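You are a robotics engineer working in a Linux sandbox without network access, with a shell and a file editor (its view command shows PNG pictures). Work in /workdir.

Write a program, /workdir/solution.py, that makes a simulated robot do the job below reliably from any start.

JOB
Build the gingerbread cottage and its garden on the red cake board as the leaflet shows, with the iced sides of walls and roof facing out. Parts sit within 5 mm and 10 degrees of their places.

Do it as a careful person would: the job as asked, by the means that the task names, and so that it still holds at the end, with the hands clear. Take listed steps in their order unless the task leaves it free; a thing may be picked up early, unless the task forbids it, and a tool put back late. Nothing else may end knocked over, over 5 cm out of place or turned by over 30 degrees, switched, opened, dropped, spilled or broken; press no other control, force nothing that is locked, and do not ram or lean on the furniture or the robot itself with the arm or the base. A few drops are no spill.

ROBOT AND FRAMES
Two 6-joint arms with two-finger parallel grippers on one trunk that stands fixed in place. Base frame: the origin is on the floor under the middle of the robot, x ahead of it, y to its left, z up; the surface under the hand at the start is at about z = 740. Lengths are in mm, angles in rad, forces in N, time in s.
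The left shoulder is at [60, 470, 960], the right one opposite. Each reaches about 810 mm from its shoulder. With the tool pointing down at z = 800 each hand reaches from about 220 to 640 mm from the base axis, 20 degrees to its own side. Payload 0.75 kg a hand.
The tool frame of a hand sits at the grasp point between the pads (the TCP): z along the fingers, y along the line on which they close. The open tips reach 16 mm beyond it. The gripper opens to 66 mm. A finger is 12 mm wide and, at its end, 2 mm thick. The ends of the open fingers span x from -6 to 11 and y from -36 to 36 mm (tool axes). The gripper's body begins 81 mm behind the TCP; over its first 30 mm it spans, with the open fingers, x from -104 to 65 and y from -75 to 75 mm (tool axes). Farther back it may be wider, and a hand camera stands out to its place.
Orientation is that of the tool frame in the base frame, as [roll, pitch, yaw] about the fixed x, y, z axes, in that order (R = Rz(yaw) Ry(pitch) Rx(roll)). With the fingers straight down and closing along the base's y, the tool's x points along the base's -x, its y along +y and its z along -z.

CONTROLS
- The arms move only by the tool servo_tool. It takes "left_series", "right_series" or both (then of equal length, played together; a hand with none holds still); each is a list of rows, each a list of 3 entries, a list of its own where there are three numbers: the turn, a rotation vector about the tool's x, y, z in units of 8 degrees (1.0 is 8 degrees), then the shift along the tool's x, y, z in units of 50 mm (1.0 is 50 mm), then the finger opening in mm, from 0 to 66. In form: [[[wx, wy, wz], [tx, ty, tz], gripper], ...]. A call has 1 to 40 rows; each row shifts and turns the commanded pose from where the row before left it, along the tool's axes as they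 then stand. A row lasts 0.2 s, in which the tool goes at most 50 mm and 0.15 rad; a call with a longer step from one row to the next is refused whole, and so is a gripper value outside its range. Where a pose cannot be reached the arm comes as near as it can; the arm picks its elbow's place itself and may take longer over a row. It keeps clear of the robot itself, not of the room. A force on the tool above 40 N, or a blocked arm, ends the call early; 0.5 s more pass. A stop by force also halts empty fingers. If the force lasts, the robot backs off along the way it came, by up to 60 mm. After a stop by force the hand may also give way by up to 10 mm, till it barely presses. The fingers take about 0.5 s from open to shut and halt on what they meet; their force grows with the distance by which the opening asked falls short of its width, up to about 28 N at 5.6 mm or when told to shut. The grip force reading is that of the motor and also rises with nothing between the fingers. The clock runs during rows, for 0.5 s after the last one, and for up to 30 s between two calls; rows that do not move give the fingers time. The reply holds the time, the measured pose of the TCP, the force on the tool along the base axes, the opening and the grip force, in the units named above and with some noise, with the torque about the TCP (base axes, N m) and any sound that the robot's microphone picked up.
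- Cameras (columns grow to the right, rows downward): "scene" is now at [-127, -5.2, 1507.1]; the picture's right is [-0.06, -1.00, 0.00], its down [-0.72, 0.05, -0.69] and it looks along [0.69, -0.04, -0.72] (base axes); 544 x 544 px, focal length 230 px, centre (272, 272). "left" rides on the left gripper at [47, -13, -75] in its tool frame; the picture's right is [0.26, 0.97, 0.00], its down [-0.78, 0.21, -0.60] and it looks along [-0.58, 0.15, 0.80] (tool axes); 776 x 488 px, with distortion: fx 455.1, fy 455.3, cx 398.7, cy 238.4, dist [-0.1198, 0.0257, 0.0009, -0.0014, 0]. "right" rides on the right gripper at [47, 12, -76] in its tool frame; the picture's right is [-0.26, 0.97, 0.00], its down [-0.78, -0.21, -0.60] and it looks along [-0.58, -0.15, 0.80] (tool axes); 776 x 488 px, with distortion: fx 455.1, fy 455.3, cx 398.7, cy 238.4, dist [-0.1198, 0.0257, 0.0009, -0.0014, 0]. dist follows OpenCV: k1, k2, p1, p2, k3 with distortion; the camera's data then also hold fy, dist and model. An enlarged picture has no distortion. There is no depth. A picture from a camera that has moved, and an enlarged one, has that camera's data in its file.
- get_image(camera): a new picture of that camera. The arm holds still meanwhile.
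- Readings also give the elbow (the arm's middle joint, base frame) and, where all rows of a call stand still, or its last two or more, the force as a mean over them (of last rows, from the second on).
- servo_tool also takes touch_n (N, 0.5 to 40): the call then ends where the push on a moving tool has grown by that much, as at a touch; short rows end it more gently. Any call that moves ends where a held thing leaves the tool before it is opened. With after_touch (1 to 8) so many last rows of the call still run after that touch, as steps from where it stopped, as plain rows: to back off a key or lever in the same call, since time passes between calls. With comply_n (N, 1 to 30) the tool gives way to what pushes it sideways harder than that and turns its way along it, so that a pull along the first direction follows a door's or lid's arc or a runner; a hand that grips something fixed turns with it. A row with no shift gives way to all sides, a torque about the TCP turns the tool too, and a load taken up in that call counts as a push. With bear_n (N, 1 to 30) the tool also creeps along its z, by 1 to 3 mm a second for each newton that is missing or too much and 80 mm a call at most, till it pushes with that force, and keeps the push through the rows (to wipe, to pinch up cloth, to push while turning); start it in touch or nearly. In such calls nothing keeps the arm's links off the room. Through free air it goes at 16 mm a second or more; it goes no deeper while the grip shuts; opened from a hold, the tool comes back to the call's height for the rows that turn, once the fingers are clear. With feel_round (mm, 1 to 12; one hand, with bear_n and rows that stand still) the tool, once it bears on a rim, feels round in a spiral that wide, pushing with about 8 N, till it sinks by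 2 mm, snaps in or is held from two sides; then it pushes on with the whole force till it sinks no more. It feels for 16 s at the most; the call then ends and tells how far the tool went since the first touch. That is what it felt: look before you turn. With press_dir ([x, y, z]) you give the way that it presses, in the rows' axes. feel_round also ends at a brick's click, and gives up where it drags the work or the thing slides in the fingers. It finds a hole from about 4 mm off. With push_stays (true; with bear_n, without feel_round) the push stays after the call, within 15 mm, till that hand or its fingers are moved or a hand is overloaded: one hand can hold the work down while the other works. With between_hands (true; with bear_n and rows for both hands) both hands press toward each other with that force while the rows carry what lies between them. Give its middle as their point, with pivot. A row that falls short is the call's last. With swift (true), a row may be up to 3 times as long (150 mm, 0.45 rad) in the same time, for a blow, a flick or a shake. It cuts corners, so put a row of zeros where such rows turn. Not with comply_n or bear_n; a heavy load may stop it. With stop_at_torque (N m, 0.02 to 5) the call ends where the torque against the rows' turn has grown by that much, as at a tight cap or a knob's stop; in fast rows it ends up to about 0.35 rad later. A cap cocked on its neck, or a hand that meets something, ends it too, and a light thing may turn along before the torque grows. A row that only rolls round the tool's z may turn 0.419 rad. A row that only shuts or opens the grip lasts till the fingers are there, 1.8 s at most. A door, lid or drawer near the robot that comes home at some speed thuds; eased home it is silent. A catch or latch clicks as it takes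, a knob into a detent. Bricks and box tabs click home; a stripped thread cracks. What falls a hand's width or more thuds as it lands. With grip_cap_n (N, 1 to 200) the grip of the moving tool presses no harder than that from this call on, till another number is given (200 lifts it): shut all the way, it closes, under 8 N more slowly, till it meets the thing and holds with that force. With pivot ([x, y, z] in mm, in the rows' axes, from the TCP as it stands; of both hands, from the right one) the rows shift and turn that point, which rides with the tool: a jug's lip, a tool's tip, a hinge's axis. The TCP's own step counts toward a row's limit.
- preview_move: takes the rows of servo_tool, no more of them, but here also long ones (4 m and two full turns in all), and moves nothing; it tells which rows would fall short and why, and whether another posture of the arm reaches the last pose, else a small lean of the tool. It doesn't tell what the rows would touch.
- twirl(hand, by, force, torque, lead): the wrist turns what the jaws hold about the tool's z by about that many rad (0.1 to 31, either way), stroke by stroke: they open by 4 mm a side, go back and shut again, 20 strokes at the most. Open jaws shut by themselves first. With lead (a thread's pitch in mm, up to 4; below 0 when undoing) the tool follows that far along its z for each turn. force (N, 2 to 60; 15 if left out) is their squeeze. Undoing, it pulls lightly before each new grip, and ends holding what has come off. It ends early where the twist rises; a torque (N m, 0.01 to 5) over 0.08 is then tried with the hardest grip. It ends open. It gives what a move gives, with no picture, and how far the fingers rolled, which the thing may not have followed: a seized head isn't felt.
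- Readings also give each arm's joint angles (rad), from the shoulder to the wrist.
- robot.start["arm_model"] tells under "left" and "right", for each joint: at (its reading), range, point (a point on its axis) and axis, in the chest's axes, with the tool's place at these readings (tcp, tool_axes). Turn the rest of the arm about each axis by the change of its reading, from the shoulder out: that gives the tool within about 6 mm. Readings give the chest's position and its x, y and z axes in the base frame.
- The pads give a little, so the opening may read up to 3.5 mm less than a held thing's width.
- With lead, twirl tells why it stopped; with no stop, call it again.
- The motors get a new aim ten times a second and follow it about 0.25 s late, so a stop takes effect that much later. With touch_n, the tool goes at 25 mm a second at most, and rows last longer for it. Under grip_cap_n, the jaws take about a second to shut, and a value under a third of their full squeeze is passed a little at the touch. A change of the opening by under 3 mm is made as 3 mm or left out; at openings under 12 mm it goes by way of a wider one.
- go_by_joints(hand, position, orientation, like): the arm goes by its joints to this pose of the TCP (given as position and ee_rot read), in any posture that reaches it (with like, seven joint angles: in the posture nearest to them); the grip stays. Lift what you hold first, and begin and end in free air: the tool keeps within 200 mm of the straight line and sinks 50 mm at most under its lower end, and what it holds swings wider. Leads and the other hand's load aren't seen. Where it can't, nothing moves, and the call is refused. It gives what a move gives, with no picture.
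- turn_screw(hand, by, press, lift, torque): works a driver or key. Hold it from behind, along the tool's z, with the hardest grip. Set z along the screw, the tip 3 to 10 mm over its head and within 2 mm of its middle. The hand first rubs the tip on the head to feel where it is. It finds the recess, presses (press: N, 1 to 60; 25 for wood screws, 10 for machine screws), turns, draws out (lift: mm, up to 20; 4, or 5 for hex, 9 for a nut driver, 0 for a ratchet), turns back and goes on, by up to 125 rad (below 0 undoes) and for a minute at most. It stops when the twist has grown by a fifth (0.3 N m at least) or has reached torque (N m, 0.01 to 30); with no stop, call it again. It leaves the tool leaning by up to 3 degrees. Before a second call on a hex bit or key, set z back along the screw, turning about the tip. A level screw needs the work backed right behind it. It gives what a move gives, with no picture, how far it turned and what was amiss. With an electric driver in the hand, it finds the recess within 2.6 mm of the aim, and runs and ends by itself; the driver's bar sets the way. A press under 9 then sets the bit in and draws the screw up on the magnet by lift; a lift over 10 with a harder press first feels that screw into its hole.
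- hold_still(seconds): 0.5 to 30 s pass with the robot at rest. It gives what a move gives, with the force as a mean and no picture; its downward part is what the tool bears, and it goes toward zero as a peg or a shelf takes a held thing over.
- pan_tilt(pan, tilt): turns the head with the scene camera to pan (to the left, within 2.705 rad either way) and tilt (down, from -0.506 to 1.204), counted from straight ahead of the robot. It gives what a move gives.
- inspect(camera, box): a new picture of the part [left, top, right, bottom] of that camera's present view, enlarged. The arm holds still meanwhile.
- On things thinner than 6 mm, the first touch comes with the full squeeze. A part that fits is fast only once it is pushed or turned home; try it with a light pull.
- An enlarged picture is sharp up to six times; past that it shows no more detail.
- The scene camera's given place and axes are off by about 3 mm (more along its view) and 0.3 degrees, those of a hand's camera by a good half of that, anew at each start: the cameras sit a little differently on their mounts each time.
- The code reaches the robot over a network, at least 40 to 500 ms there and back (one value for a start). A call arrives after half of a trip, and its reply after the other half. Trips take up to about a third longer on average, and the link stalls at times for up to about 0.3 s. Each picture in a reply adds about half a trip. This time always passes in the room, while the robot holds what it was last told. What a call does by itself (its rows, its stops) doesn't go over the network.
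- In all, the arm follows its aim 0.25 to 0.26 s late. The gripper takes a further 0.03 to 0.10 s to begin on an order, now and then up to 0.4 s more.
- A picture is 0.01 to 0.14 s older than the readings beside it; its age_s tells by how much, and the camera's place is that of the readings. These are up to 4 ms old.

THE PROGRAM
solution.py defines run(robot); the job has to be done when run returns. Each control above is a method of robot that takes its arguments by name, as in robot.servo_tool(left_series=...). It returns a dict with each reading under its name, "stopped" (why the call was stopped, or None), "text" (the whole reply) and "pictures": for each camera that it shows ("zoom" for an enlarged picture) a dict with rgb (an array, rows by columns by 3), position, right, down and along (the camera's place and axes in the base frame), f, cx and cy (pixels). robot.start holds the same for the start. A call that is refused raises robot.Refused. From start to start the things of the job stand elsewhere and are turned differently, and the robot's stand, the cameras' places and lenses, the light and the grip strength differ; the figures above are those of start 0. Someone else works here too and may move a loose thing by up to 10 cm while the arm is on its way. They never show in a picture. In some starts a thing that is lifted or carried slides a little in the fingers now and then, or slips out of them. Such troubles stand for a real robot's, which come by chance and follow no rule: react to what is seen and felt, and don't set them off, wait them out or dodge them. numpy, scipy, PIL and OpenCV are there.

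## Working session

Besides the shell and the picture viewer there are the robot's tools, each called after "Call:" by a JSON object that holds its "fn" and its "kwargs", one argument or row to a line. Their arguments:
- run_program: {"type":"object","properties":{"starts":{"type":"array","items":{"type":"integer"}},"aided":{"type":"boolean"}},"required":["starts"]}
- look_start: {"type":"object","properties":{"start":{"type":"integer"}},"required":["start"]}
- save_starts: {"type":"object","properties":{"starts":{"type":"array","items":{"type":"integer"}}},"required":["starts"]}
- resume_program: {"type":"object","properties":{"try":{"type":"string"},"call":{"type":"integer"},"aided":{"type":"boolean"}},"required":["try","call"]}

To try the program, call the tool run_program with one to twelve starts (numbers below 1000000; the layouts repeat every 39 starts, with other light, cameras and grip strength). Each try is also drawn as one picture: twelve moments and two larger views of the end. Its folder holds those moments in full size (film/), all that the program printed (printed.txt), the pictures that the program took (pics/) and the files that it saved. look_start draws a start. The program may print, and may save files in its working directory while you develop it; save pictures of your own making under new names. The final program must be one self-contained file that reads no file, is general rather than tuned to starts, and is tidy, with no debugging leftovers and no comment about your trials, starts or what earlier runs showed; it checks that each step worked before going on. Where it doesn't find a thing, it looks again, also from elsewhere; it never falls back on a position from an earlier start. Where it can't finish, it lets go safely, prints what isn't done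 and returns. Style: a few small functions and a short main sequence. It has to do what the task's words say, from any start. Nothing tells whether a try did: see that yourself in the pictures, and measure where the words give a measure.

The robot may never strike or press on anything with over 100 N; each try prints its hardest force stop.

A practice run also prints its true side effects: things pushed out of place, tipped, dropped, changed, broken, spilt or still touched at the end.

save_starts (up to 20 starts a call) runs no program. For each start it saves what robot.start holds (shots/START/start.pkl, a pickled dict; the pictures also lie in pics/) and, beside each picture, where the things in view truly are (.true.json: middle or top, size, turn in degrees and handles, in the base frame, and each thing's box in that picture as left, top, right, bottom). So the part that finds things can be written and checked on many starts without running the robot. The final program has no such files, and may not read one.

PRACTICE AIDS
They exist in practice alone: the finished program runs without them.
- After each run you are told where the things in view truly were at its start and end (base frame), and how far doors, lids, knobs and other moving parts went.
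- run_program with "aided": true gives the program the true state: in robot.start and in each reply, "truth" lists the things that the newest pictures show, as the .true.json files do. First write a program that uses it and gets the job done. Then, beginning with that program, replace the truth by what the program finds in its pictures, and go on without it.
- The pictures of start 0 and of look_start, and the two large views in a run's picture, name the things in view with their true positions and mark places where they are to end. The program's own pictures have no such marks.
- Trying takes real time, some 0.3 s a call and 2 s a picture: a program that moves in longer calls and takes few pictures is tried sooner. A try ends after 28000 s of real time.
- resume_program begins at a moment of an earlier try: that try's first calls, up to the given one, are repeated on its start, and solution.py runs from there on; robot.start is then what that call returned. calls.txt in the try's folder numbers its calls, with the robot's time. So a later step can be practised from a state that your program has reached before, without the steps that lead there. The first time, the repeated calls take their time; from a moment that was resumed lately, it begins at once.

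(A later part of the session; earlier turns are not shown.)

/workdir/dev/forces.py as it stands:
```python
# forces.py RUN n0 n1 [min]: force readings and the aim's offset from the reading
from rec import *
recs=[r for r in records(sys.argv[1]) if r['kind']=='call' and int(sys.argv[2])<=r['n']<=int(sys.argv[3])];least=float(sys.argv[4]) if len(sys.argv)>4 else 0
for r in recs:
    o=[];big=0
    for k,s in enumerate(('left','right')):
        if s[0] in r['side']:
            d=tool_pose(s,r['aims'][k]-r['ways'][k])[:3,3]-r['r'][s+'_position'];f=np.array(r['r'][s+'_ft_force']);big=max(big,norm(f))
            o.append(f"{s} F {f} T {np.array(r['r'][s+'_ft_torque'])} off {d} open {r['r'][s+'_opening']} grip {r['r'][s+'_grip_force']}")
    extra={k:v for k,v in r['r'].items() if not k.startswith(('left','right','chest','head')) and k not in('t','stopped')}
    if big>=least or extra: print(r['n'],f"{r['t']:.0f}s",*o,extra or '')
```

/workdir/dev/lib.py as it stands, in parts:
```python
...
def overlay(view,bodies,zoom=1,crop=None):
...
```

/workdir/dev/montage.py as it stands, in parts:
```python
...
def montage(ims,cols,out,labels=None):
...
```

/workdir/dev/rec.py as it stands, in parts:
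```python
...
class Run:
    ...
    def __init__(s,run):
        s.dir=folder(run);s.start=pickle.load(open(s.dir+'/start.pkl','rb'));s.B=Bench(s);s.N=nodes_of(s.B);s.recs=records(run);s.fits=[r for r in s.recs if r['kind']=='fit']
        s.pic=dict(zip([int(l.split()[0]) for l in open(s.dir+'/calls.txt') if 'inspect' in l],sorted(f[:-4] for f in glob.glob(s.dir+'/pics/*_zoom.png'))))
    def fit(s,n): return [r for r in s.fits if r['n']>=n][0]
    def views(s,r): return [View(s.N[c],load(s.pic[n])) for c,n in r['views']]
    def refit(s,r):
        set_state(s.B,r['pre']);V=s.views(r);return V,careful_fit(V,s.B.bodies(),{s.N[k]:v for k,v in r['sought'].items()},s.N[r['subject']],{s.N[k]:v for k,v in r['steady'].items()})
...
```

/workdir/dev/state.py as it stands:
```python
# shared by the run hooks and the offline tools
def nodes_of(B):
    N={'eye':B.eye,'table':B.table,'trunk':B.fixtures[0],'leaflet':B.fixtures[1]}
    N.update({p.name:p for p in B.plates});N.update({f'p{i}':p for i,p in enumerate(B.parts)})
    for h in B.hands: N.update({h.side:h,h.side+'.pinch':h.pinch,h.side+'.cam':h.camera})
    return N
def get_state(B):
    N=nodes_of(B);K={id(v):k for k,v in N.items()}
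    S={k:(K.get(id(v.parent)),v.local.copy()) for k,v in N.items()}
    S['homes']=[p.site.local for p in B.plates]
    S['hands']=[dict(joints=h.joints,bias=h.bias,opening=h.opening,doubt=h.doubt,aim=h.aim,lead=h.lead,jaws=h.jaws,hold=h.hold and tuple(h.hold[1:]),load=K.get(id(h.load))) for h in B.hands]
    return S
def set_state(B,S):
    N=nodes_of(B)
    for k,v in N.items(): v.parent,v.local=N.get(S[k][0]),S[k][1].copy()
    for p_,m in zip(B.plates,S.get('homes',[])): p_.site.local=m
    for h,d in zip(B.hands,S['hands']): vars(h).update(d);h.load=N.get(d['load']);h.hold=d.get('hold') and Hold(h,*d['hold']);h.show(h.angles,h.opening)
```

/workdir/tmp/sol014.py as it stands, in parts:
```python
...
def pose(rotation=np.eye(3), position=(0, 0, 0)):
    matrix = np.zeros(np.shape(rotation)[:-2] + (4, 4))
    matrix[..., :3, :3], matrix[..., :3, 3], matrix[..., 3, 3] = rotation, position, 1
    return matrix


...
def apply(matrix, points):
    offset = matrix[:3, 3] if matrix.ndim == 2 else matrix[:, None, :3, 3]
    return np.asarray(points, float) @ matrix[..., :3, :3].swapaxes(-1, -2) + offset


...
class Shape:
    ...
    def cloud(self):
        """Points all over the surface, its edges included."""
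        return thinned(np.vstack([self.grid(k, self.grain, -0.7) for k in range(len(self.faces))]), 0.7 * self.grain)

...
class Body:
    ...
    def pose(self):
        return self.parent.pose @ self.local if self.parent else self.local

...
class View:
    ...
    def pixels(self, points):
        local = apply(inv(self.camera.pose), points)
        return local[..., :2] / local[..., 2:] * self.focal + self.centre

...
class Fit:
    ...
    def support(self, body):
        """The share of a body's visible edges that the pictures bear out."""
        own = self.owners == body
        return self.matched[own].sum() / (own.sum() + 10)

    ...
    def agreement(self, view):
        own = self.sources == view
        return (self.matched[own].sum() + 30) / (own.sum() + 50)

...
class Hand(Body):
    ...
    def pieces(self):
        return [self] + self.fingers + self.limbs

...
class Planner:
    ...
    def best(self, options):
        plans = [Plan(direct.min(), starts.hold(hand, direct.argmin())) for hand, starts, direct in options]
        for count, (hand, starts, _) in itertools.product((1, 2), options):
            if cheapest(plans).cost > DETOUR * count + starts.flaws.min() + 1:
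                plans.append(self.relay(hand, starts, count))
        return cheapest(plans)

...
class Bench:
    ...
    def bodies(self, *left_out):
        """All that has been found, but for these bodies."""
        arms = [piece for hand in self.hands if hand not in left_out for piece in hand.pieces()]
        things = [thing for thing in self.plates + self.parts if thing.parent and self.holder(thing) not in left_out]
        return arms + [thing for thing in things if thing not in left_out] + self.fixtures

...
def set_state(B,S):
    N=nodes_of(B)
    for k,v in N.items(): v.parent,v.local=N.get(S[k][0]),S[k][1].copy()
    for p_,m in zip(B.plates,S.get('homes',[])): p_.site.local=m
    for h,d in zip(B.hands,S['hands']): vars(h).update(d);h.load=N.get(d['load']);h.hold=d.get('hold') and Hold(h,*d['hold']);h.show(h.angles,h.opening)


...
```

Call:
{"fn": "resume_program", "kwargs": {
  "try": "014_start3",
  "call": 688
}}

```text
start 3: the program ran to its end; ended at 1115 s after 3 calls; force stops 0; side effects: cottage chimney is still touched; picture: runs/018_start3/film.png
truly, at the start (base frame, mm): gingerbread side wall middle [340.0, 180.0, 785.0], turned -90.0 degrees; gingerbread side wall middle [394.0, 180.0, 785.0], turned -90.0 degrees; gingerbread door gable middle [556.0, 180.0, 807.0], turned -90.0 degrees; gingerbread window gable middle [610.0, 180.0, 807.0], turned -90.0 degrees; sugar door middle [365.0, 290.0, 773.0], turned 0.0 degrees; gingerbread roof panel middle [448.0, 180.0, 798.0], turned -90.0 degrees; gingerbread roof panel middle [502.0, 180.0, 798.0], turned -90.0 degrees; gingerbread chimney middle [320.0, 282.0, 771.0], turned -6.0 degrees; tree cookie middle [553.0, -298.0, 788.0], turned -92.0 degrees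; tree cookie middle [550.0, -373.0, 788.0], turned -92.0 degrees; tree cookie middle [547.0, -448.0, 788.0], turned -92.0 degrees; lollipop middle [458.0, -283.0, 759.0], turned 60.0 degrees; lollipop middle [334.0, -370.0, 757.0], turned -125.0 degrees; gingerbread fence middle [422.0, -318.0, 770.0], turned -92.0 degrees; gingerbread fence middle [418.0, -418.0, 770.0], turned -92.0 degrees; gumdrop middle [393.0, -259.0, 762.0], turned 133.0 degrees
truly, at the end (base frame, mm): gingerbread side wall middle [491.0, -47.0, 785.0], turned -179.0 degrees; gingerbread side wall middle [492.0, -137.0, 785.0], turned 1.0 degrees; gingerbread door gable middle [446.0, -91.0, 807.0], turned -89.0 degrees; gingerbread window gable middle [537.0, -91.0, 807.0], turned 91.0 degrees; gingerbread roof panel middle [491.0, -53.0, 834.0], turned 180.0 degrees; gingerbread roof panel middle [491.0, -129.0, 835.0], turned 0.0 degrees; gingerbread chimney middle [399.0, -48.0, 856.0], turned -70.0 degrees; tree cookie middle [553.0, -298.0, 788.0], turned -92.0 degrees; tree cookie middle [550.0, -373.0, 788.0], turned -92.0 degrees; tree cookie middle [547.0, -448.0, 788.0], turned -92.0 degrees; lollipop middle [458.0, -283.0, 759.0], turned 60.0 degrees; lollipop middle [334.0, -370.0, 757.0], turned -125.0 degrees; gingerbread fence middle [422.0, -318.0, 770.0], turned -92.0 degrees; gingerbread fence middle [418.0, -418.0, 770.0], turned -92.0 degrees; gumdrop middle [393.0, -259.0, 762.0], turned 133.0 degrees; gumdrop middle [374.0, -438.0, 762.0], turned -118.0 degrees
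left 25 [25.5, 19.4, 41.1, 0.0] None
left 14 [25.8, 14.2, 41.1, 0.2] None
right 14 [25.8, 14.3, 24.1, 12.3] None
```

```bash
cd /workdir && echo "--7"; awk '/===== 2/{c++} c==1' runs/014_start7/dev.log | cut -c1-200 | sed -n '14,26p'; python dev/forces.py 014_start7 372 381 | cut -c1-120;  awk '/===== 10/{c++} c==1' runs/014_start7/dev.log | cut -c1-200 | sed -n '2,40p' | grep -v "steer\|home"
```

```text
--7
[349 543s]    shut left 4.8
[350 545s]    steer left [ 0.  0. 45. -0. -0.  0.] left [-2.   0.1 -4.   0.1  0.6 -0.1] calls 1
[352 545s]    fit window gable sup 0.80 agr 0.90 0.60 w1 cpu 0.2 moved [ 0.2  2.2 -0.9  0.6 -1.1  0.5] left [-0.8  0.5 -0.3  0.   0.5  0.1] left.pinch [ 1.4  0.5  0.5 -1.5  0.6 -0.4] est-true [-1.  -1
[352 545s] plan window gable left cost 5.2 pad [-8.  -0.5 83.8] w 6.0 -> pad [-29.3   0.   78.3]  cpu 0.6
[352 545s] hand_over window gable
[353 554s]    travel left to [364.1 -31.3 890.7] z [-3. -7. -6.] left [ 2.5  0.8 -0.   0.2 -1.1 -0.5] q [ 8.  8. 12. 10. 11.  3.] bias [-0.4 -2.8  4.9  2.1 -4.   1.4] cpu 0.5
[355 554s]    fit window gable sup 0.77 agr 0.87 0.81 w1 cpu 0.3 moved [  3.4 -10.7   4.3  -2.6  -1.2  -0.6] left [ 2.5 -9.3  3.2 -1.5 -1.5 -1. ] left.pinch [-0.6 -0.5  0.   1.2  0.3 -0.2] est-true [ 
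[357 562s]    travel right to [300.8 -22.7 936.3] z [ 6. -4. -6.] left [-2.3  2.1 -5.4 -0.9 -1.   0.7] q [14.  8. 11. -8. 17.  8.] bias [ 0.3 -0.3  0.4 -1.6 -0.9  2.3] cpu 0.4
[360 562s]    fit window gable sup 0.67 agr 0.88 0.84 0.82 w1 cpu 0.4 moved [ 0.   0.2  0.2  0.  -0.3 -0.5] right [-4.4 -0.  -3.4 -0.4  0.2  0.4] left [-0.  -0.  -0.1 -0.   0.   0. ] left.pinch [ 0.  
[361 566s]    steer right [ 28.  -15.3 -12.7   1.3   0.6  -1.6] left [ 0.8  1.7  3.2  0.5 -0.2 -0.2] calls 1
[362 567s]    home right left [-0.1 -0.2  0.6  0.4  1.1 -0.6] calls 2
[365 567s]    fit window gable sup 0.57 agr 0.73 0.83 0.83 w1 cpu 0.3 moved [ 0.6 -0.2  0.1 -0.3 -0.1  0. ] right [ 0.1  0.  -0.1  0.  -0.1  0.1] left [ 0.5  0.   0.  -0.  -0.  -0.1] left.pinch [-0.1 
[366 570s]    steer right [ 14.4  -9.1 -15.2  -0.7  -1.    0.6] left [ 0.9 -1.4 -1.8  0.2  0.  -0.1] calls 1
374 577s right F [-0.8  2.   1.1] T [-0.  -0.1 -0.1] off [0.1 0.5 3. ] open 3.8 grip 14.4 
375 578s left F [-3.5  3.3  0.5] T [-0.  -0.1  0. ] off [ 0.1 -1.4  9.5] open 21.8 grip 0.0 
376 581s left F [  6.1 -11.5  -5.9] T [ 0.3 -0.1  0.3] off [ 8.8  5.9 12.6] open 21.8 grip 0.1 
379 584s left F [-4.1  3.2  0.1] T [ 0.  -0.  -0.1] off [-73. 471. 101.] open 21.8 grip 0.0 {'stops so far': '1, the har
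[939 1317s]    fit lollipop sup 0.76 agr 0.89 w1 cpu 0.1 moved [-0.7  0.4  0.8 -2.6  0.1  0.4]  est-true [-0.7 -2.   1.9] tilt 81
[939 1317s] plan lollipop right cost 0.7 pad [ 0.   0.  52.5] w 21   cpu 2.1
[940 1326s]    travel left to [ 300.  470. 1010.] z [ -0.  -0. -10.] left [-5.4 -4.5 -3.  -1.7  0.4  0.3] q [-0. -4. 21. -1. 15.  0.] bias [-0.3 -2.2  4.3  4.6 -4.4 -2. ] cpu 0.3
[940 1326s] pick_up lollipop
[942 1330s]    travel right to [ 551.1 -355.3  828.9] z [-2.  3. -9.] left [-0.7  5.8 -5.8  1.2  0.6  1. ] q [  1.   8.  12.   4.  14. -16.] bias [ 0.3 -0.4  1.  -1.2 -1.   1.2] cpu 0.2
[944 1330s]    fit lollipop sup 0.82 agr 0.89 0.80 w1 cpu 0.2 moved [ 1.6 -0.5 -1.   2.3  0.7 -0.3] right [ 1.5 -1.   0.3 -0.3 -0.1 -0.3] est-true [ 0.9 -2.4  0.9] tilt 81
[949 1335s]    fit lollipop sup 0.80 agr 0.88 0.77 w1 cpu 0.2 moved [-0.  -0.   0.2  0.7  0.3 -0.5] right [-0.1 -0.2  0.1  0.   0.1 -0.1] est-true [ 0.9 -2.5  1.1] tilt 81
[954 1340s]    fit lollipop sup 0.76 agr 0.86 0.78 w1 cpu 0.2 moved [ 0.3  0.3 -0.   0.3  0.4 -0.6] right [-0.2  0.1 -0.2  0.   0.1  0. ] est-true [ 1.2 -2.1  1.1] tilt 81
[955 1343s]    shut right 18.6
[958 1346s]    fit lollipop sup 0.85 agr 0.92 0.78 w1 cpu 0.2 moved [-0.2  0.4 -0.2 -0.8  1.5  0. ] right [-0.3  0.2  0.5 -0.  -0.2 -0.2] right.pinch [-0.1 -0.2  0.5 -1.6  0.8  0.5] est-true [ 0.4 -2.
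[958 1346s] plan lollipop right cost 0.0 pad [-0.2 -0.4 52.8] w 21   cpu 0.0
[958 1346s] ease_in lollipop right site
[958 1346s] SETBACK ease_in too far for the right arm
[958 1346s] SETBACK too far for the right arm
[960 1346s]    fit lollipop sup 0.86 agr 0.91 0.77 w1 cpu 0.2 moved [ 0.1  0.1  0.2 -0.1  1.5 -0.4] right [ 0.   0.1  0.2 -0.  -0.1 -0. ] right.pinch [-0.  -0.  -0.  -1.4  0.1  0.9] est-true [ 0.5 -2.
[960 1346s] plan lollipop right cost 0.0 pad [-0.3 -0.3 52.8] w 21   cpu 0.0
[960 1346s] ease_in lollipop right site
[960 1346s] SETBACK ease_in too far for the right arm
[960 1346s] SETBACK too far for the right arm
[962 1346s]    fit lollipop sup 0.86 agr 0.91 0.78 w1 cpu 0.2 moved [ 0.2  0.1  0.3  0.1  1.1 -0.1] right [ 0.2  0.1  0.2 -0.  -0.1  0. ] right.pinch [ 0.   0.  -0.  -1.1 -0.1  0.5] est-true [ 0.7 -2.
[962 1346s] plan lollipop right cost 0.0 pad [-0.3 -0.3 52.8] w 21   cpu 0.0
[962 1346s] ease_in lollipop right site
[962 1346s] SETBACK ease_in too far for the right arm
[962 1346s] SETBACK too far for the right arm
[964 1346s]    fit lollipop sup 0.87 agr 0.92 0.79 w1 cpu 0.2 moved [ 0.2  0.   0.2 -0.   1.7 -0.3] right [ 0.1  0.1  0.2  0.  -0.  -0. ] right.pinch [ 0.   0.  -0.  -1.5 -0.   1. ] est-true [ 0.9 -2.
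[964 1346s] plan lollipop right cost 0.0 pad [-0.2 -0.3 52.8] w 21   cpu 0.0
[964 1346s] ease_in lollipop right site
[964 1346s] SETBACK ease_in too far for the right arm
[964 1346s] SETBACK too far for the right arm
[966 1346s]    fit lollipop sup 0.86 agr 0.91 0.78 w1 cpu 0.2 moved [ 0.1  0.   0.3  0.   1.6 -0.2] right [ 0.1 -0.   0.2  0.  -0.  -0. ] right.pinch [-0.   0.  -0.  -1.5 -0.   0.8] est-true [ 1.  -2.
[966 1346s] plan lollipop right cost 0.0 pad [-0.2 -0.3 52.8] w 21   cpu 0.0
[966 1346s] ease_in lollipop right site
[966 1346s] SETBACK ease_in too far for the right arm
[966 1346s] SETBACK too far for the right arm
```

```bash
cd /workdir && awk '/===== 2/{c++} c==1' runs/014_start7/dev.log | cut -c1-250 | sed -n '27,44p'; python dev/rec.py 014_start7 post 3 0.55 369 378 381
```

```text
[370 574s]    home right left [-0.4 -0.6  0.3 -0.1  0.  -0.1] calls 5
[373 574s]    fit window gable sup 0.61 agr 0.72 0.84 0.81 w1 cpu 0.4 moved [-0.5 -0.1  0.2  0.1  0.1 -0.4] right [ 0.2 -0.1  0.4  0.  -0.  -0. ] left [ 0.  -0.1  0.1  0.   0.  -0. ] left.pinch [ 0.4 -0.   0.1 -0.2  0.3  0.1] est-true [-0.3 -3.2  0.2
[374 577s]    shut right 3.8
[374 577s] let_go left
[376 581s]    steer left [15.7 40.7 33.5  0.  -0.   0. ] left [-9.  -6.8 -3.7 -0.1  0.2 -0.6] calls 1
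[378 581s]    fit window gable sup 0.49 agr 0.74 0.82 w1 cpu 0.9 moved [-0.3 -2.1 -1.1 -0.7 -0.4  0.1] right [-0.   0.1  0.3  0.   0.   0. ] right.pinch [ 2.2  0.1  1.5  0.7 -0.2 -0.3] est-true [ 0.4 -4.2 -0.1] tilt 52
[378 581s] plan window gable right cost 0.0 pad [-29.5  -0.2  81. ] w 6.0   cpu 0.0
[379 584s] !! ['stopped in row 5 (left hand): the force on the tool passed its limit at 40 N (the readings are from after the stop); the commanded pose is now the measured one']
[379 584s] SETBACK stopped in row 5 (left hand): the force on the tool passed its limit at 40 N (the readings are from after the stop); the commanded pose is now the measured one
[381 584s]    fit window gable sup 0.46 agr 0.72 0.83 w1 cpu 0.9 moved [-1.7  0.5 -0.6 -0.3  1.1 -1.2] right [-0.9  1.  -0.1  0.   0.   0.1] right.pinch [ 0.   0.1  0.1 -0.   1.7  0.3] est-true [-0.8 -4.5 -0.6] tilt 51
[381 584s] plan window gable right cost 0.0 pad [-29.6  -0.3  81. ] w 6.0   cpu 0.0
[382 590s]    travel left to [ 300.  470. 1010.] z [ -0.  -0. -10.] left [-1.5 -5.2 -2.9 -1.6  0.   0.6] q [-0. -4. 21. -0. 15.  0.] bias [ 0.  -1.6  2.5  2.7 -4.   0.1] cpu 0.1
[382 590s] ease_in window gable right site
[383 598s]    travel right to [542.6 -88.7 936.7] z [ 0.  9. -5.] left [-3.8  9.8  0.9  1.   1.9  0.8] q [  4.   8.  12.  12.  11. -17.] bias [ 0.9 -0.4  1.  -1.5 -1.1  2.6] cpu 0.7
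[385 605s]    travel left to [561.   39.  994.5] z [ 2. -9. -4.] left [ 1.4  1.3 -0.   0.6 -0.7 -0.5] q [ 5.  7. 11. 12.  9. 17.] bias [ 0.  -1.6  2.5  2.7 -4.   0.1] cpu 0.1
[388 605s]    fit window gable sup 0.68 agr 0.83 0.73 0.60 w1 cpu 0.4 moved [ 3.5 -4.2  4.9  1.4 -1.   0.2] left [ 0.2  3.1 -0.3 -0.2  0.  -0.3] right [ 3.2 -3.6  2.2  0.2 -1.2  0.4] right.pinch [-1.1  0.2 -2.   0.  -1.2  0.2] est-true [-0.2 -1.7  1.
[388 605s]       misfit h 101.6 max 104.4 aside 9.2
[389 608s]    steer right [  0.2  -5.  -22.   -2.4  -0.9  -0.9] left [ 1.1  0.3  2.2  0.3 -0.3  0.1] calls 1
```

View /workdir/tmp/a.png

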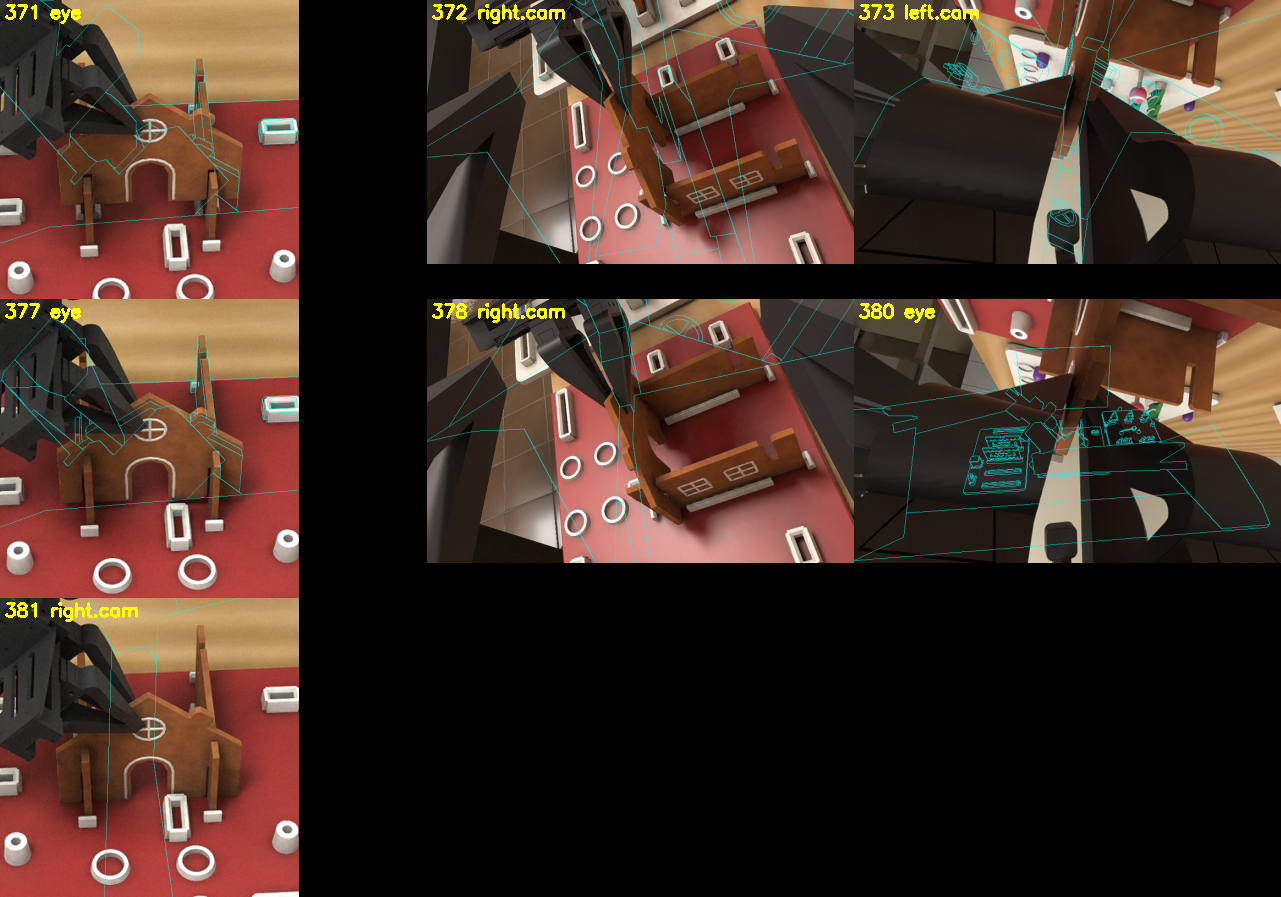

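```bash
cd /workdir && ls runs/014_start7/pics | grep -c zoom.png; grep -c inspect runs/014_start7/calls.txt; ls runs/014_start7/pics | sed -n '1,10p;$p'; ls runs/014_start7/pics | grep zoom.png | sed -n '95,112p' | tr '\n' ' '; du -sh runs/014_start7 runs; df -h /workdir | tail -1
```

```text
539
539
000_left.json
000_left.png
000_right.json
000_right.png
000_scene.json
000_scene.png
004_zoom.json
004_zoom.png
005_zoom.json
005_zoom.png
998_zoom.png
133_zoom.png 134_zoom.png 139_zoom.png 140_zoom.png 145_zoom.png 146_zoom.png 149_zoom.png 150_zoom.png 155_zoom.png 156_zoom.png 157_zoom.png 162_zoom.png 163_zoom.png 164_zoom.png 170_zoom.png 171_zoom.png 172_zoom.png 177_zoom.png 261M	runs/014_start7
2.7G	runs
/dev/vda        252G  5.0G   77G   7% /
```

```bash
cd /workdir && sed -i "s|sorted(f\[:-4\] for f in glob.glob(s.dir+'/pics/\*_zoom.png'))|sorted((f[:-4] for f in glob.glob(s.dir+'/pics/*_zoom.png')),key=lambda f:int(f.split('/')[-1].split('_')[0]))|" dev/rec.py && python dev/rec.py 014_start7 post 3 0.55 369 378 381:0
```

```text
(no output)
```

View /workdir/tmp/a.png

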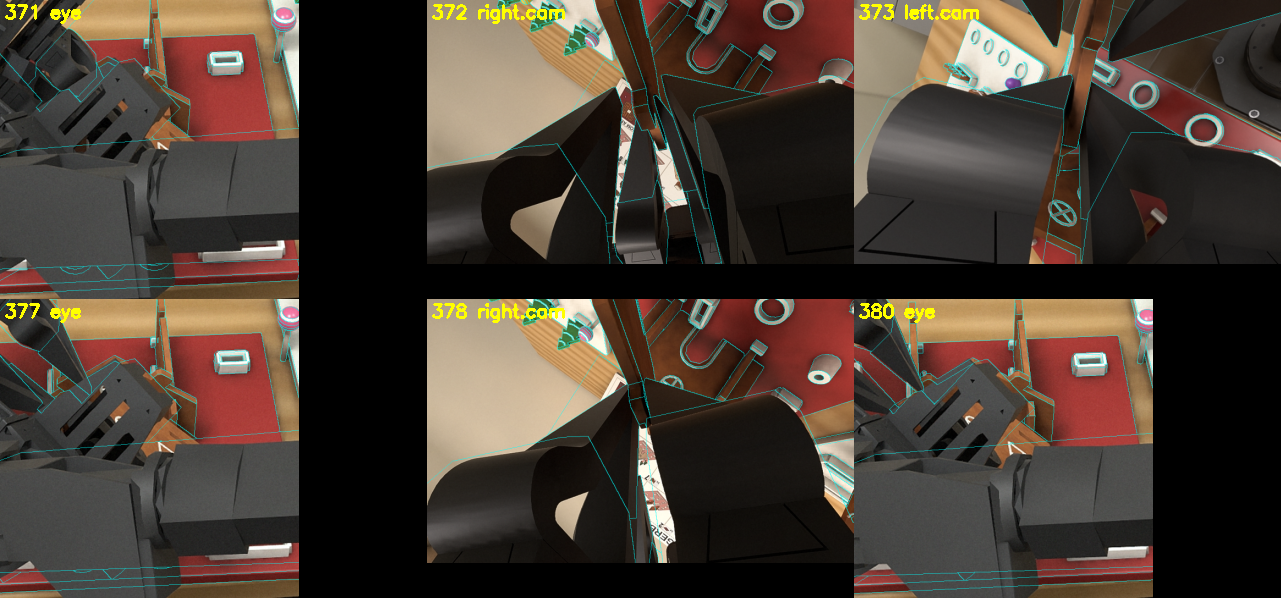

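```bash
cd /workdir/dev && cat > x3.py <<'E'
from rec import *
R=Run('014_start7');B=R.B
for n in (373,378,381):
    set_state(B,R.fit(n)['post']);L,Rr=B.hands
    print(n,'L',L.pose[:3,3],np.round(L.pose[:3,:3].T,2).tolist(),'\n   R',Rr.pose[:3,3],np.round(Rr.pose[:3,:3].T,2).tolist())
    for a in L.pieces():
        pa=apply(a.pose,a.shape.cloud);best=[]
        for b in B.bodies(L):
            d,i=cKDTree(apply(b.pose,b.shape.cloud)).query(pa);k=d.argmin();best.append((d[k],b.name,a.shape.cloud[k],b.shape.cloud[i[k]]))
        d,nm,x,y=min(best,key=lambda t:t[0]);print('   ',a.name,f'{d:.0f}',nm,x,y)
E
python x3.py; cd ..; ls runs/014_start7/film | head -20; python - <<'E'
import cv2,glob
a=cv2.imread('/workdir/start0/pics/000_scene.png');print(a.shape)
E
```

```text
373 L [368.9 -40.7 892.6] [[-0.93, 0.04, 0.38], [-0.25, 0.67, -0.7], [-0.28, -0.74, -0.61]] 
   R [336.6 -45.9 901. ] [[-0.72, -0.61, -0.33], [-0.25, 0.67, -0.7], [0.65, -0.42, -0.64]]
    left 14 right [ 64.  -17.5 -91. ] [-67.2 -16.5 -92. ]
    finger 10 finger [ 8.9  4.1 10.6] [-1.9 -0.1 16. ]
    finger 29 finger [ 17.    9.5 -32.2] [-14.6   3.4 -15.2]
    finger 11 finger [ 8.9 -4.1 10.6] [-1.9  0.1 16. ]
    finger 29 finger [ 17.  -12.3 -32.2] [-14.6  -3.4 -15.2]
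    limb 57 trunk [ 80.  15. -20.] [103.6 445.5 835. ]
    limb 52 right [ 25.  -25.  296.6] [-114.   -16.5  -92. ]
378 L [375.2  -6.8 922.3] [[-0.92, 0.05, 0.39], [-0.25, 0.67, -0.7], [-0.3, -0.74, -0.61]] 
   R [335.4 -41.  901.3] [[-0.71, -0.62, -0.34], [-0.27, 0.67, -0.69], [0.66, -0.4, -0.64]]
    left 2 right [ 64.  -22.  -81.7] [-96.5 -22.  -97.2]
    finger 17 window gable [-1.9 -0.1 16. ] [ -0.    3.  109.6]
    finger 41 right [ 28.    6.8 -53. ] [-90.6  16.5 -92. ]
    finger 19 window gable [-1.9  0.1 16. ] [  0.   -3.  109.6]
    finger 40 right [ 28.5  -6.8 -53.5] [-90.6 -22.  -92. ]
    limb 62 trunk [ 80. -15. -20.] [ 92.7 421.8 835. ]
    limb 88 right [ 25. -25. 320.] [-114.  -22.  -92.]
381 L [374.   11.  928.4] [[-0.93, 0.06, 0.35], [-0.21, 0.7, -0.69], [-0.29, -0.71, -0.64]] 
   R [331.5 -35.6 908.5] [[-0.69, -0.63, -0.35], [-0.27, 0.68, -0.68], [0.67, -0.38, -0.64]]
    left 0 right [ 64. -13. -91.] [-114.    -5.5 -102.5]
    finger 28 window gable [-1.9 -0.1 16. ] [ -0.    3.  109.6]
    finger 40 right [ 26.6   6.8 -55.4] [-102.3   22.   -92. ]
    finger 24 window gable [-1.9  0.1 16. ] [  0.   -3.  109.6]
    finger 38 right [ 28.5  -6.8 -53.5] [-96.5 -11.  -92. ]
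    limb 64 trunk [ 80. -15. -20.] [ 92.7 421.8 835. ]
    limb 96 right [ 25. -25. 320.] [-114.  -22.  -92.]
00_0s.png
01_44s.png
02_97s.png
03_163s.png
04_242s.png
05_344s.png
06_434s.png
07_600s.png
08_830s.png
09_1026s.png
10_1199s.png
11_1358s.png
(544, 544, 3)
```

```bash
cd /workdir && cat > dev/seg.sh <<'E'
#!/bin/bash
# seg.sh RUN PART [width]: the log of one part, without the moves
awk -v k=$2 'BEGIN{p=(k==0)} p; $3=="=====" && $4==k-1 {p=1} $3=="=====" && $4==k {exit}' /workdir/runs/$1/dev.log | grep -v "   steer\|   home" | sed -E 's/ agr ([0-9. ]+) w([0-9]) cpu [0-9.]+/ \1 w\2/; s/ q \[.*//; s/ +/ /g; s/\[ /[/g' | cut -c1-${3:-150}
E
chmod +x dev/seg.sh; dev/seg.sh 014_start16 4 130 | head -62
```

```text
[333 487s] fit door sup 0.65 0.74 w1 moved [-0.2 -1.1 -0.2 -2.4 0.8 -0.2] est-true [-4.7 1.4 0.3] tilt 0
[333 487s] plan door left cost 1.2 pad [-3.4 0. 28.3] w 6 STOPOVER cpu 5.4
[334 498s] travel right to [300. -470. 1010.] z [-0. -0. -10.] left [-0. 2.6 2.3 0.9 -1. 0.6]
[334 498s] pick_up door
[336 506s] travel left to [329.7 241.4 844.1] z [-3. -1. -10.] left [5.1 -3.1 1.2 -0.6 -0.7 -0.5]
[338 506s] fit door sup 0.66 0.78 0.85 w3 moved [-1.2 -0.5 2.1 1.5 1.1 -0.6] left [2.1 -3. 0.7 -1. 0.7 0.2] est-true [-5.9 0.9 2.4
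[345 514s] fit door sup 0.46 0.73 0.67 w1 moved [0.1 -0.2 -0.5 -1.4 2.1 -0.9] left [-0.5 -0.7 0.3 -0.3 -0.3 -0.2] est-true [-5.8 0
[352 521s] fit door sup 0.44 0.71 0.65 w1 moved [0.6 -0.5 0.5 -2. 1.7 -1.6] left [0.1 0.2 -0.8 0.1 -0.2 -0.3] est-true [-5.2 0.2 2
[353 525s] shut left 5.2
[356 527s] fit door sup 0.60 0.76 0.73 w1 moved [2.7 0.6 -0.9 1.2 -3.5 0.1] left [0.4 0.3 0.5 0.2 -0. -0. ] left.pinch [-2.2 0.2 0
[356 527s] plan door left cost 0.0 pad [5.2 0.2 29.9] w 6 STOPOVER cpu 2.7
[356 527s] ease_in door left site
[357 536s] travel left to [327.8 -34.1 834.3] z [0. -3. -9.] left [2.4 4.2 1. 0.5 -0.2 0.5]
[359 541s] travel right to [277.8 -130.8 940.9] z [-2. 9. -5.] left [3. -2. 0.7 -0.8 -0.3 0.3]
[362 541s] fit door sup 0.42 0.86 0.80 0.71 w3 moved [-2.4 -2.7 -0.4 1.8 -2.5 1.9] right [3.9 9.9 8.1 1.8 -0.5 0.8] left [-3. -3.1
[362 541s] misfit h 41.8 max 42.4 aside 2.3
[369 548s] fit door sup 0.38 0.81 0.76 0.70 w1 moved [0. 0.4 -0.2 -0.2 -0.2 -0. ] right [-0.1 -0.3 0.3 0.1 0.1 -0. ] left [0.1 0.4
[369 548s] misfit h 23.0 max 23.1 aside 0.2
[374 553s] fit door sup 0.55 0.79 0.77 0.70 w2 moved [-0.7 0.4 -5.2 -0.9 0.7 0. ] right [-0.1 -0.2 0. -0. -0.1 0. ] left [-0.3 -0.
[374 553s] misfit h 11.3 max 11.4 aside 1.8
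[379 556s] fit door sup 0.41 0.79 0.75 0.72 w1 moved [0.2 -0.4 5. 0.4 -0.3 -0.3] right [0. 0.1 0. 0. 0. -0. ] left [0.1 0.2 -0.2 -
[379 556s] misfit h 22.3 max 22.3 aside 0.8
[387 564s] fit door sup 0.45 0.77 0.77 0.68 w1 moved [-0.8 0.8 -3.7 -1.9 0.7 0. ] right [0.4 -0. 0.1 0. -0. -0. ] left [0. 0.1 0.2
[387 564s] misfit h 10.5 max 11.0 aside 1.1
[391 568s] fit door sup 0.33 0.82 0.77 0.68 w1 moved [1. -2. 3.8 3.3 -0.7 -0.6] right [0.2 0.2 0.1 -0. -0. -0. ] left [0.3 0.6 -0.
[391 568s] misfit h 11.5 max 12.0 aside 8.0
[392 572s] SETBACK ease_in the door has caught on its way in
[392 572s] SETBACK the door has caught on its way in
[394 572s] fit door sup 0.48 0.80 0.70 w1 moved [-0.1 1.4 -0.2 -1.5 1.1 0.4] left [0.4 -0.4 1. -0.3 0.4 0.4] left.pinch [-2.3 0.2 
[394 572s] SETBACK no way to bring the door to its place
[396 572s] fit door sup 0.47 0.77 0.71 w1 moved [0. 0.5 -0. -0.4 0.2 0.1] left [0.2 0.6 0.4 0.1 0.1 -0. ] left.pinch [-0.2 0.2 0.4
[396 572s] SETBACK no way to bring the door to its place
[398 572s] fit door sup 0.43 0.77 0.69 w1 moved [-0. 0.7 -0.1 0.3 -0.1 -0. ] left [0.2 0.4 0.5 -0. 0.1 0. ] left.pinch [-0.4 0.2 0
[398 572s] SETBACK no way to bring the door to its place
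[400 572s] fit door sup 0.41 0.76 0.69 w1 moved [0. 0.1 -0.2 0.1 -0.1 0.2] left [0.2 0.2 0.5 -0. 0. 0. ] left.pinch [-0.1 0.2 0.7 
[400 572s] SETBACK no way to bring the door to its place
[402 572s] fit door sup 0.36 0.76 0.69 w1 moved [0.1 0.3 -0.2 -0.3 -0. -0.1] left [0.3 0.2 0.6 -0. -0. -0. ] left.pinch [-0.4 0.1 
[402 572s] SETBACK no way to bring the door to its place
[404 572s] fit door sup 0.40 0.77 0.69 w4 moved [-0.6 0.5 4. 5.5 6.4 3.1] left [0.1 0.7 0.7 -0.5 -0. 0.1] left.pinch [1.6 -0.2 -2.
[404 572s] SETBACK no way to bring the door to its place
[406 572s] fit door sup 0.48 0.79 0.70 w2 moved [-0.1 0.1 0.7 0.2 0.7 0.1] left [0. 0. 0.4 -0.1 -0. 0. ] left.pinch [0. 0.1 -0.2 -
[406 572s] SETBACK no way to bring the door to its place
[408 572s] fit door sup 0.45 0.79 0.71 w1 moved [0.1 0.3 0.3 -0.6 0.6 0. ] left [0.3 0.2 0.3 -0. -0. 0. ] left.pinch [-0.1 0.1 -0.
[408 572s] SETBACK no way to bring the door to its place
[410 572s] fit door sup 0.50 0.80 0.71 w4 moved [-0.4 -0.3 1.6 0.3 1.7 -0.2] left [-0.1 0.2 0.3 -0.1 -0.2 0. ] left.pinch [0.8 0.2
[410 572s] SETBACK no way to bring the door to its place
[412 572s] fit door sup 0.36 0.80 0.70 w1 moved [-0.1 -0.2 -0.6 -0.1 0.3 0.1] left [0. -0.2 0.2 -0.1 0. 0. ] left.pinch [-0.3 0.1 
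[412 572s] SETBACK no way to bring the door to its place
[414 572s] fit door sup 0.46 0.78 0.70 w3 moved [-0.2 -0.2 1.5 0.4 1.8 0.3] left [0.2 0.2 0.6 -0.2 0.1 -0. ] left.pinch [0.7 0.2 -
[414 572s] SETBACK no way to bring the door to its place
[416 572s] fit door sup 0.41 0.79 0.70 w1 moved [0.1 0.6 -0.1 0.1 0.2 0.1] left [0.3 0.1 0.2 -0. 0. 0.1] left.pinch [-0.6 0.1 0.2 
[416 572s] SETBACK no way to bring the door to its place
[417 635s] travel left to [300. 470. 1010.] z [-0. -0. -10.] left [-1.8 0.5 -2. -1.1 -0.1 0.5]
[418 639s] travel right to [300. -470. 1010.] z [-0. -0. -10.] left [-0.8 8.4 -5.9 1.7 1.1 0.9]
[418 639s] END cpu 162.592880486
```

```bash
cd /workdir && cat > dev/crop.py <<'E'
# crop.py RUN pre|post|refit cols half n[:views]... : raw and overlaid crops round the subject
from rec import *
R=Run(sys.argv[1]);ims=[];labs=[];half=float(sys.argv[4]);S=int(os.environ.get('S',210))
for a in sys.argv[5:]:
    n,_,sel=a.partition(':');r=R.fit(int(n))
    if sys.argv[2]=='refit': V,f=R.refit(r);print(n,f.support(R.N[r['subject']]),[round(f.agreement(v),2) for v in V])
    else: set_state(R.B,r[sys.argv[2]]);V=R.views(r)
    body=R.N[r['subject']]
    for i,(v,(c,k)) in enumerate(zip(V,r['views'])):
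        if sel and str(i) not in sel: continue
        u=v.pixels(body.centre);h=half*v.focal/apply(inv(v.camera.pose),body.centre)[2]
        for z,im in ((1,v.rgb[...,::-1].copy()),(2,overlay(v,R.B.bodies(),2))):
            s=S/2/h/z;ims.append(cv2.warpAffine(im,np.array([[s,0,S/2-s*z*u[0]],[0,s,S/2-s*z*u[1]]]),(S,S),flags=cv2.INTER_CUBIC));labs.append(f'{k} {c[:5]}' if z==1 else '')
montage(ims,int(sys.argv[3]),'/workdir/tmp/a.png',labs)
E
python dev/crop.py 014_start16 post 6 38 369 374 379 391
```

```text
(no output)
```

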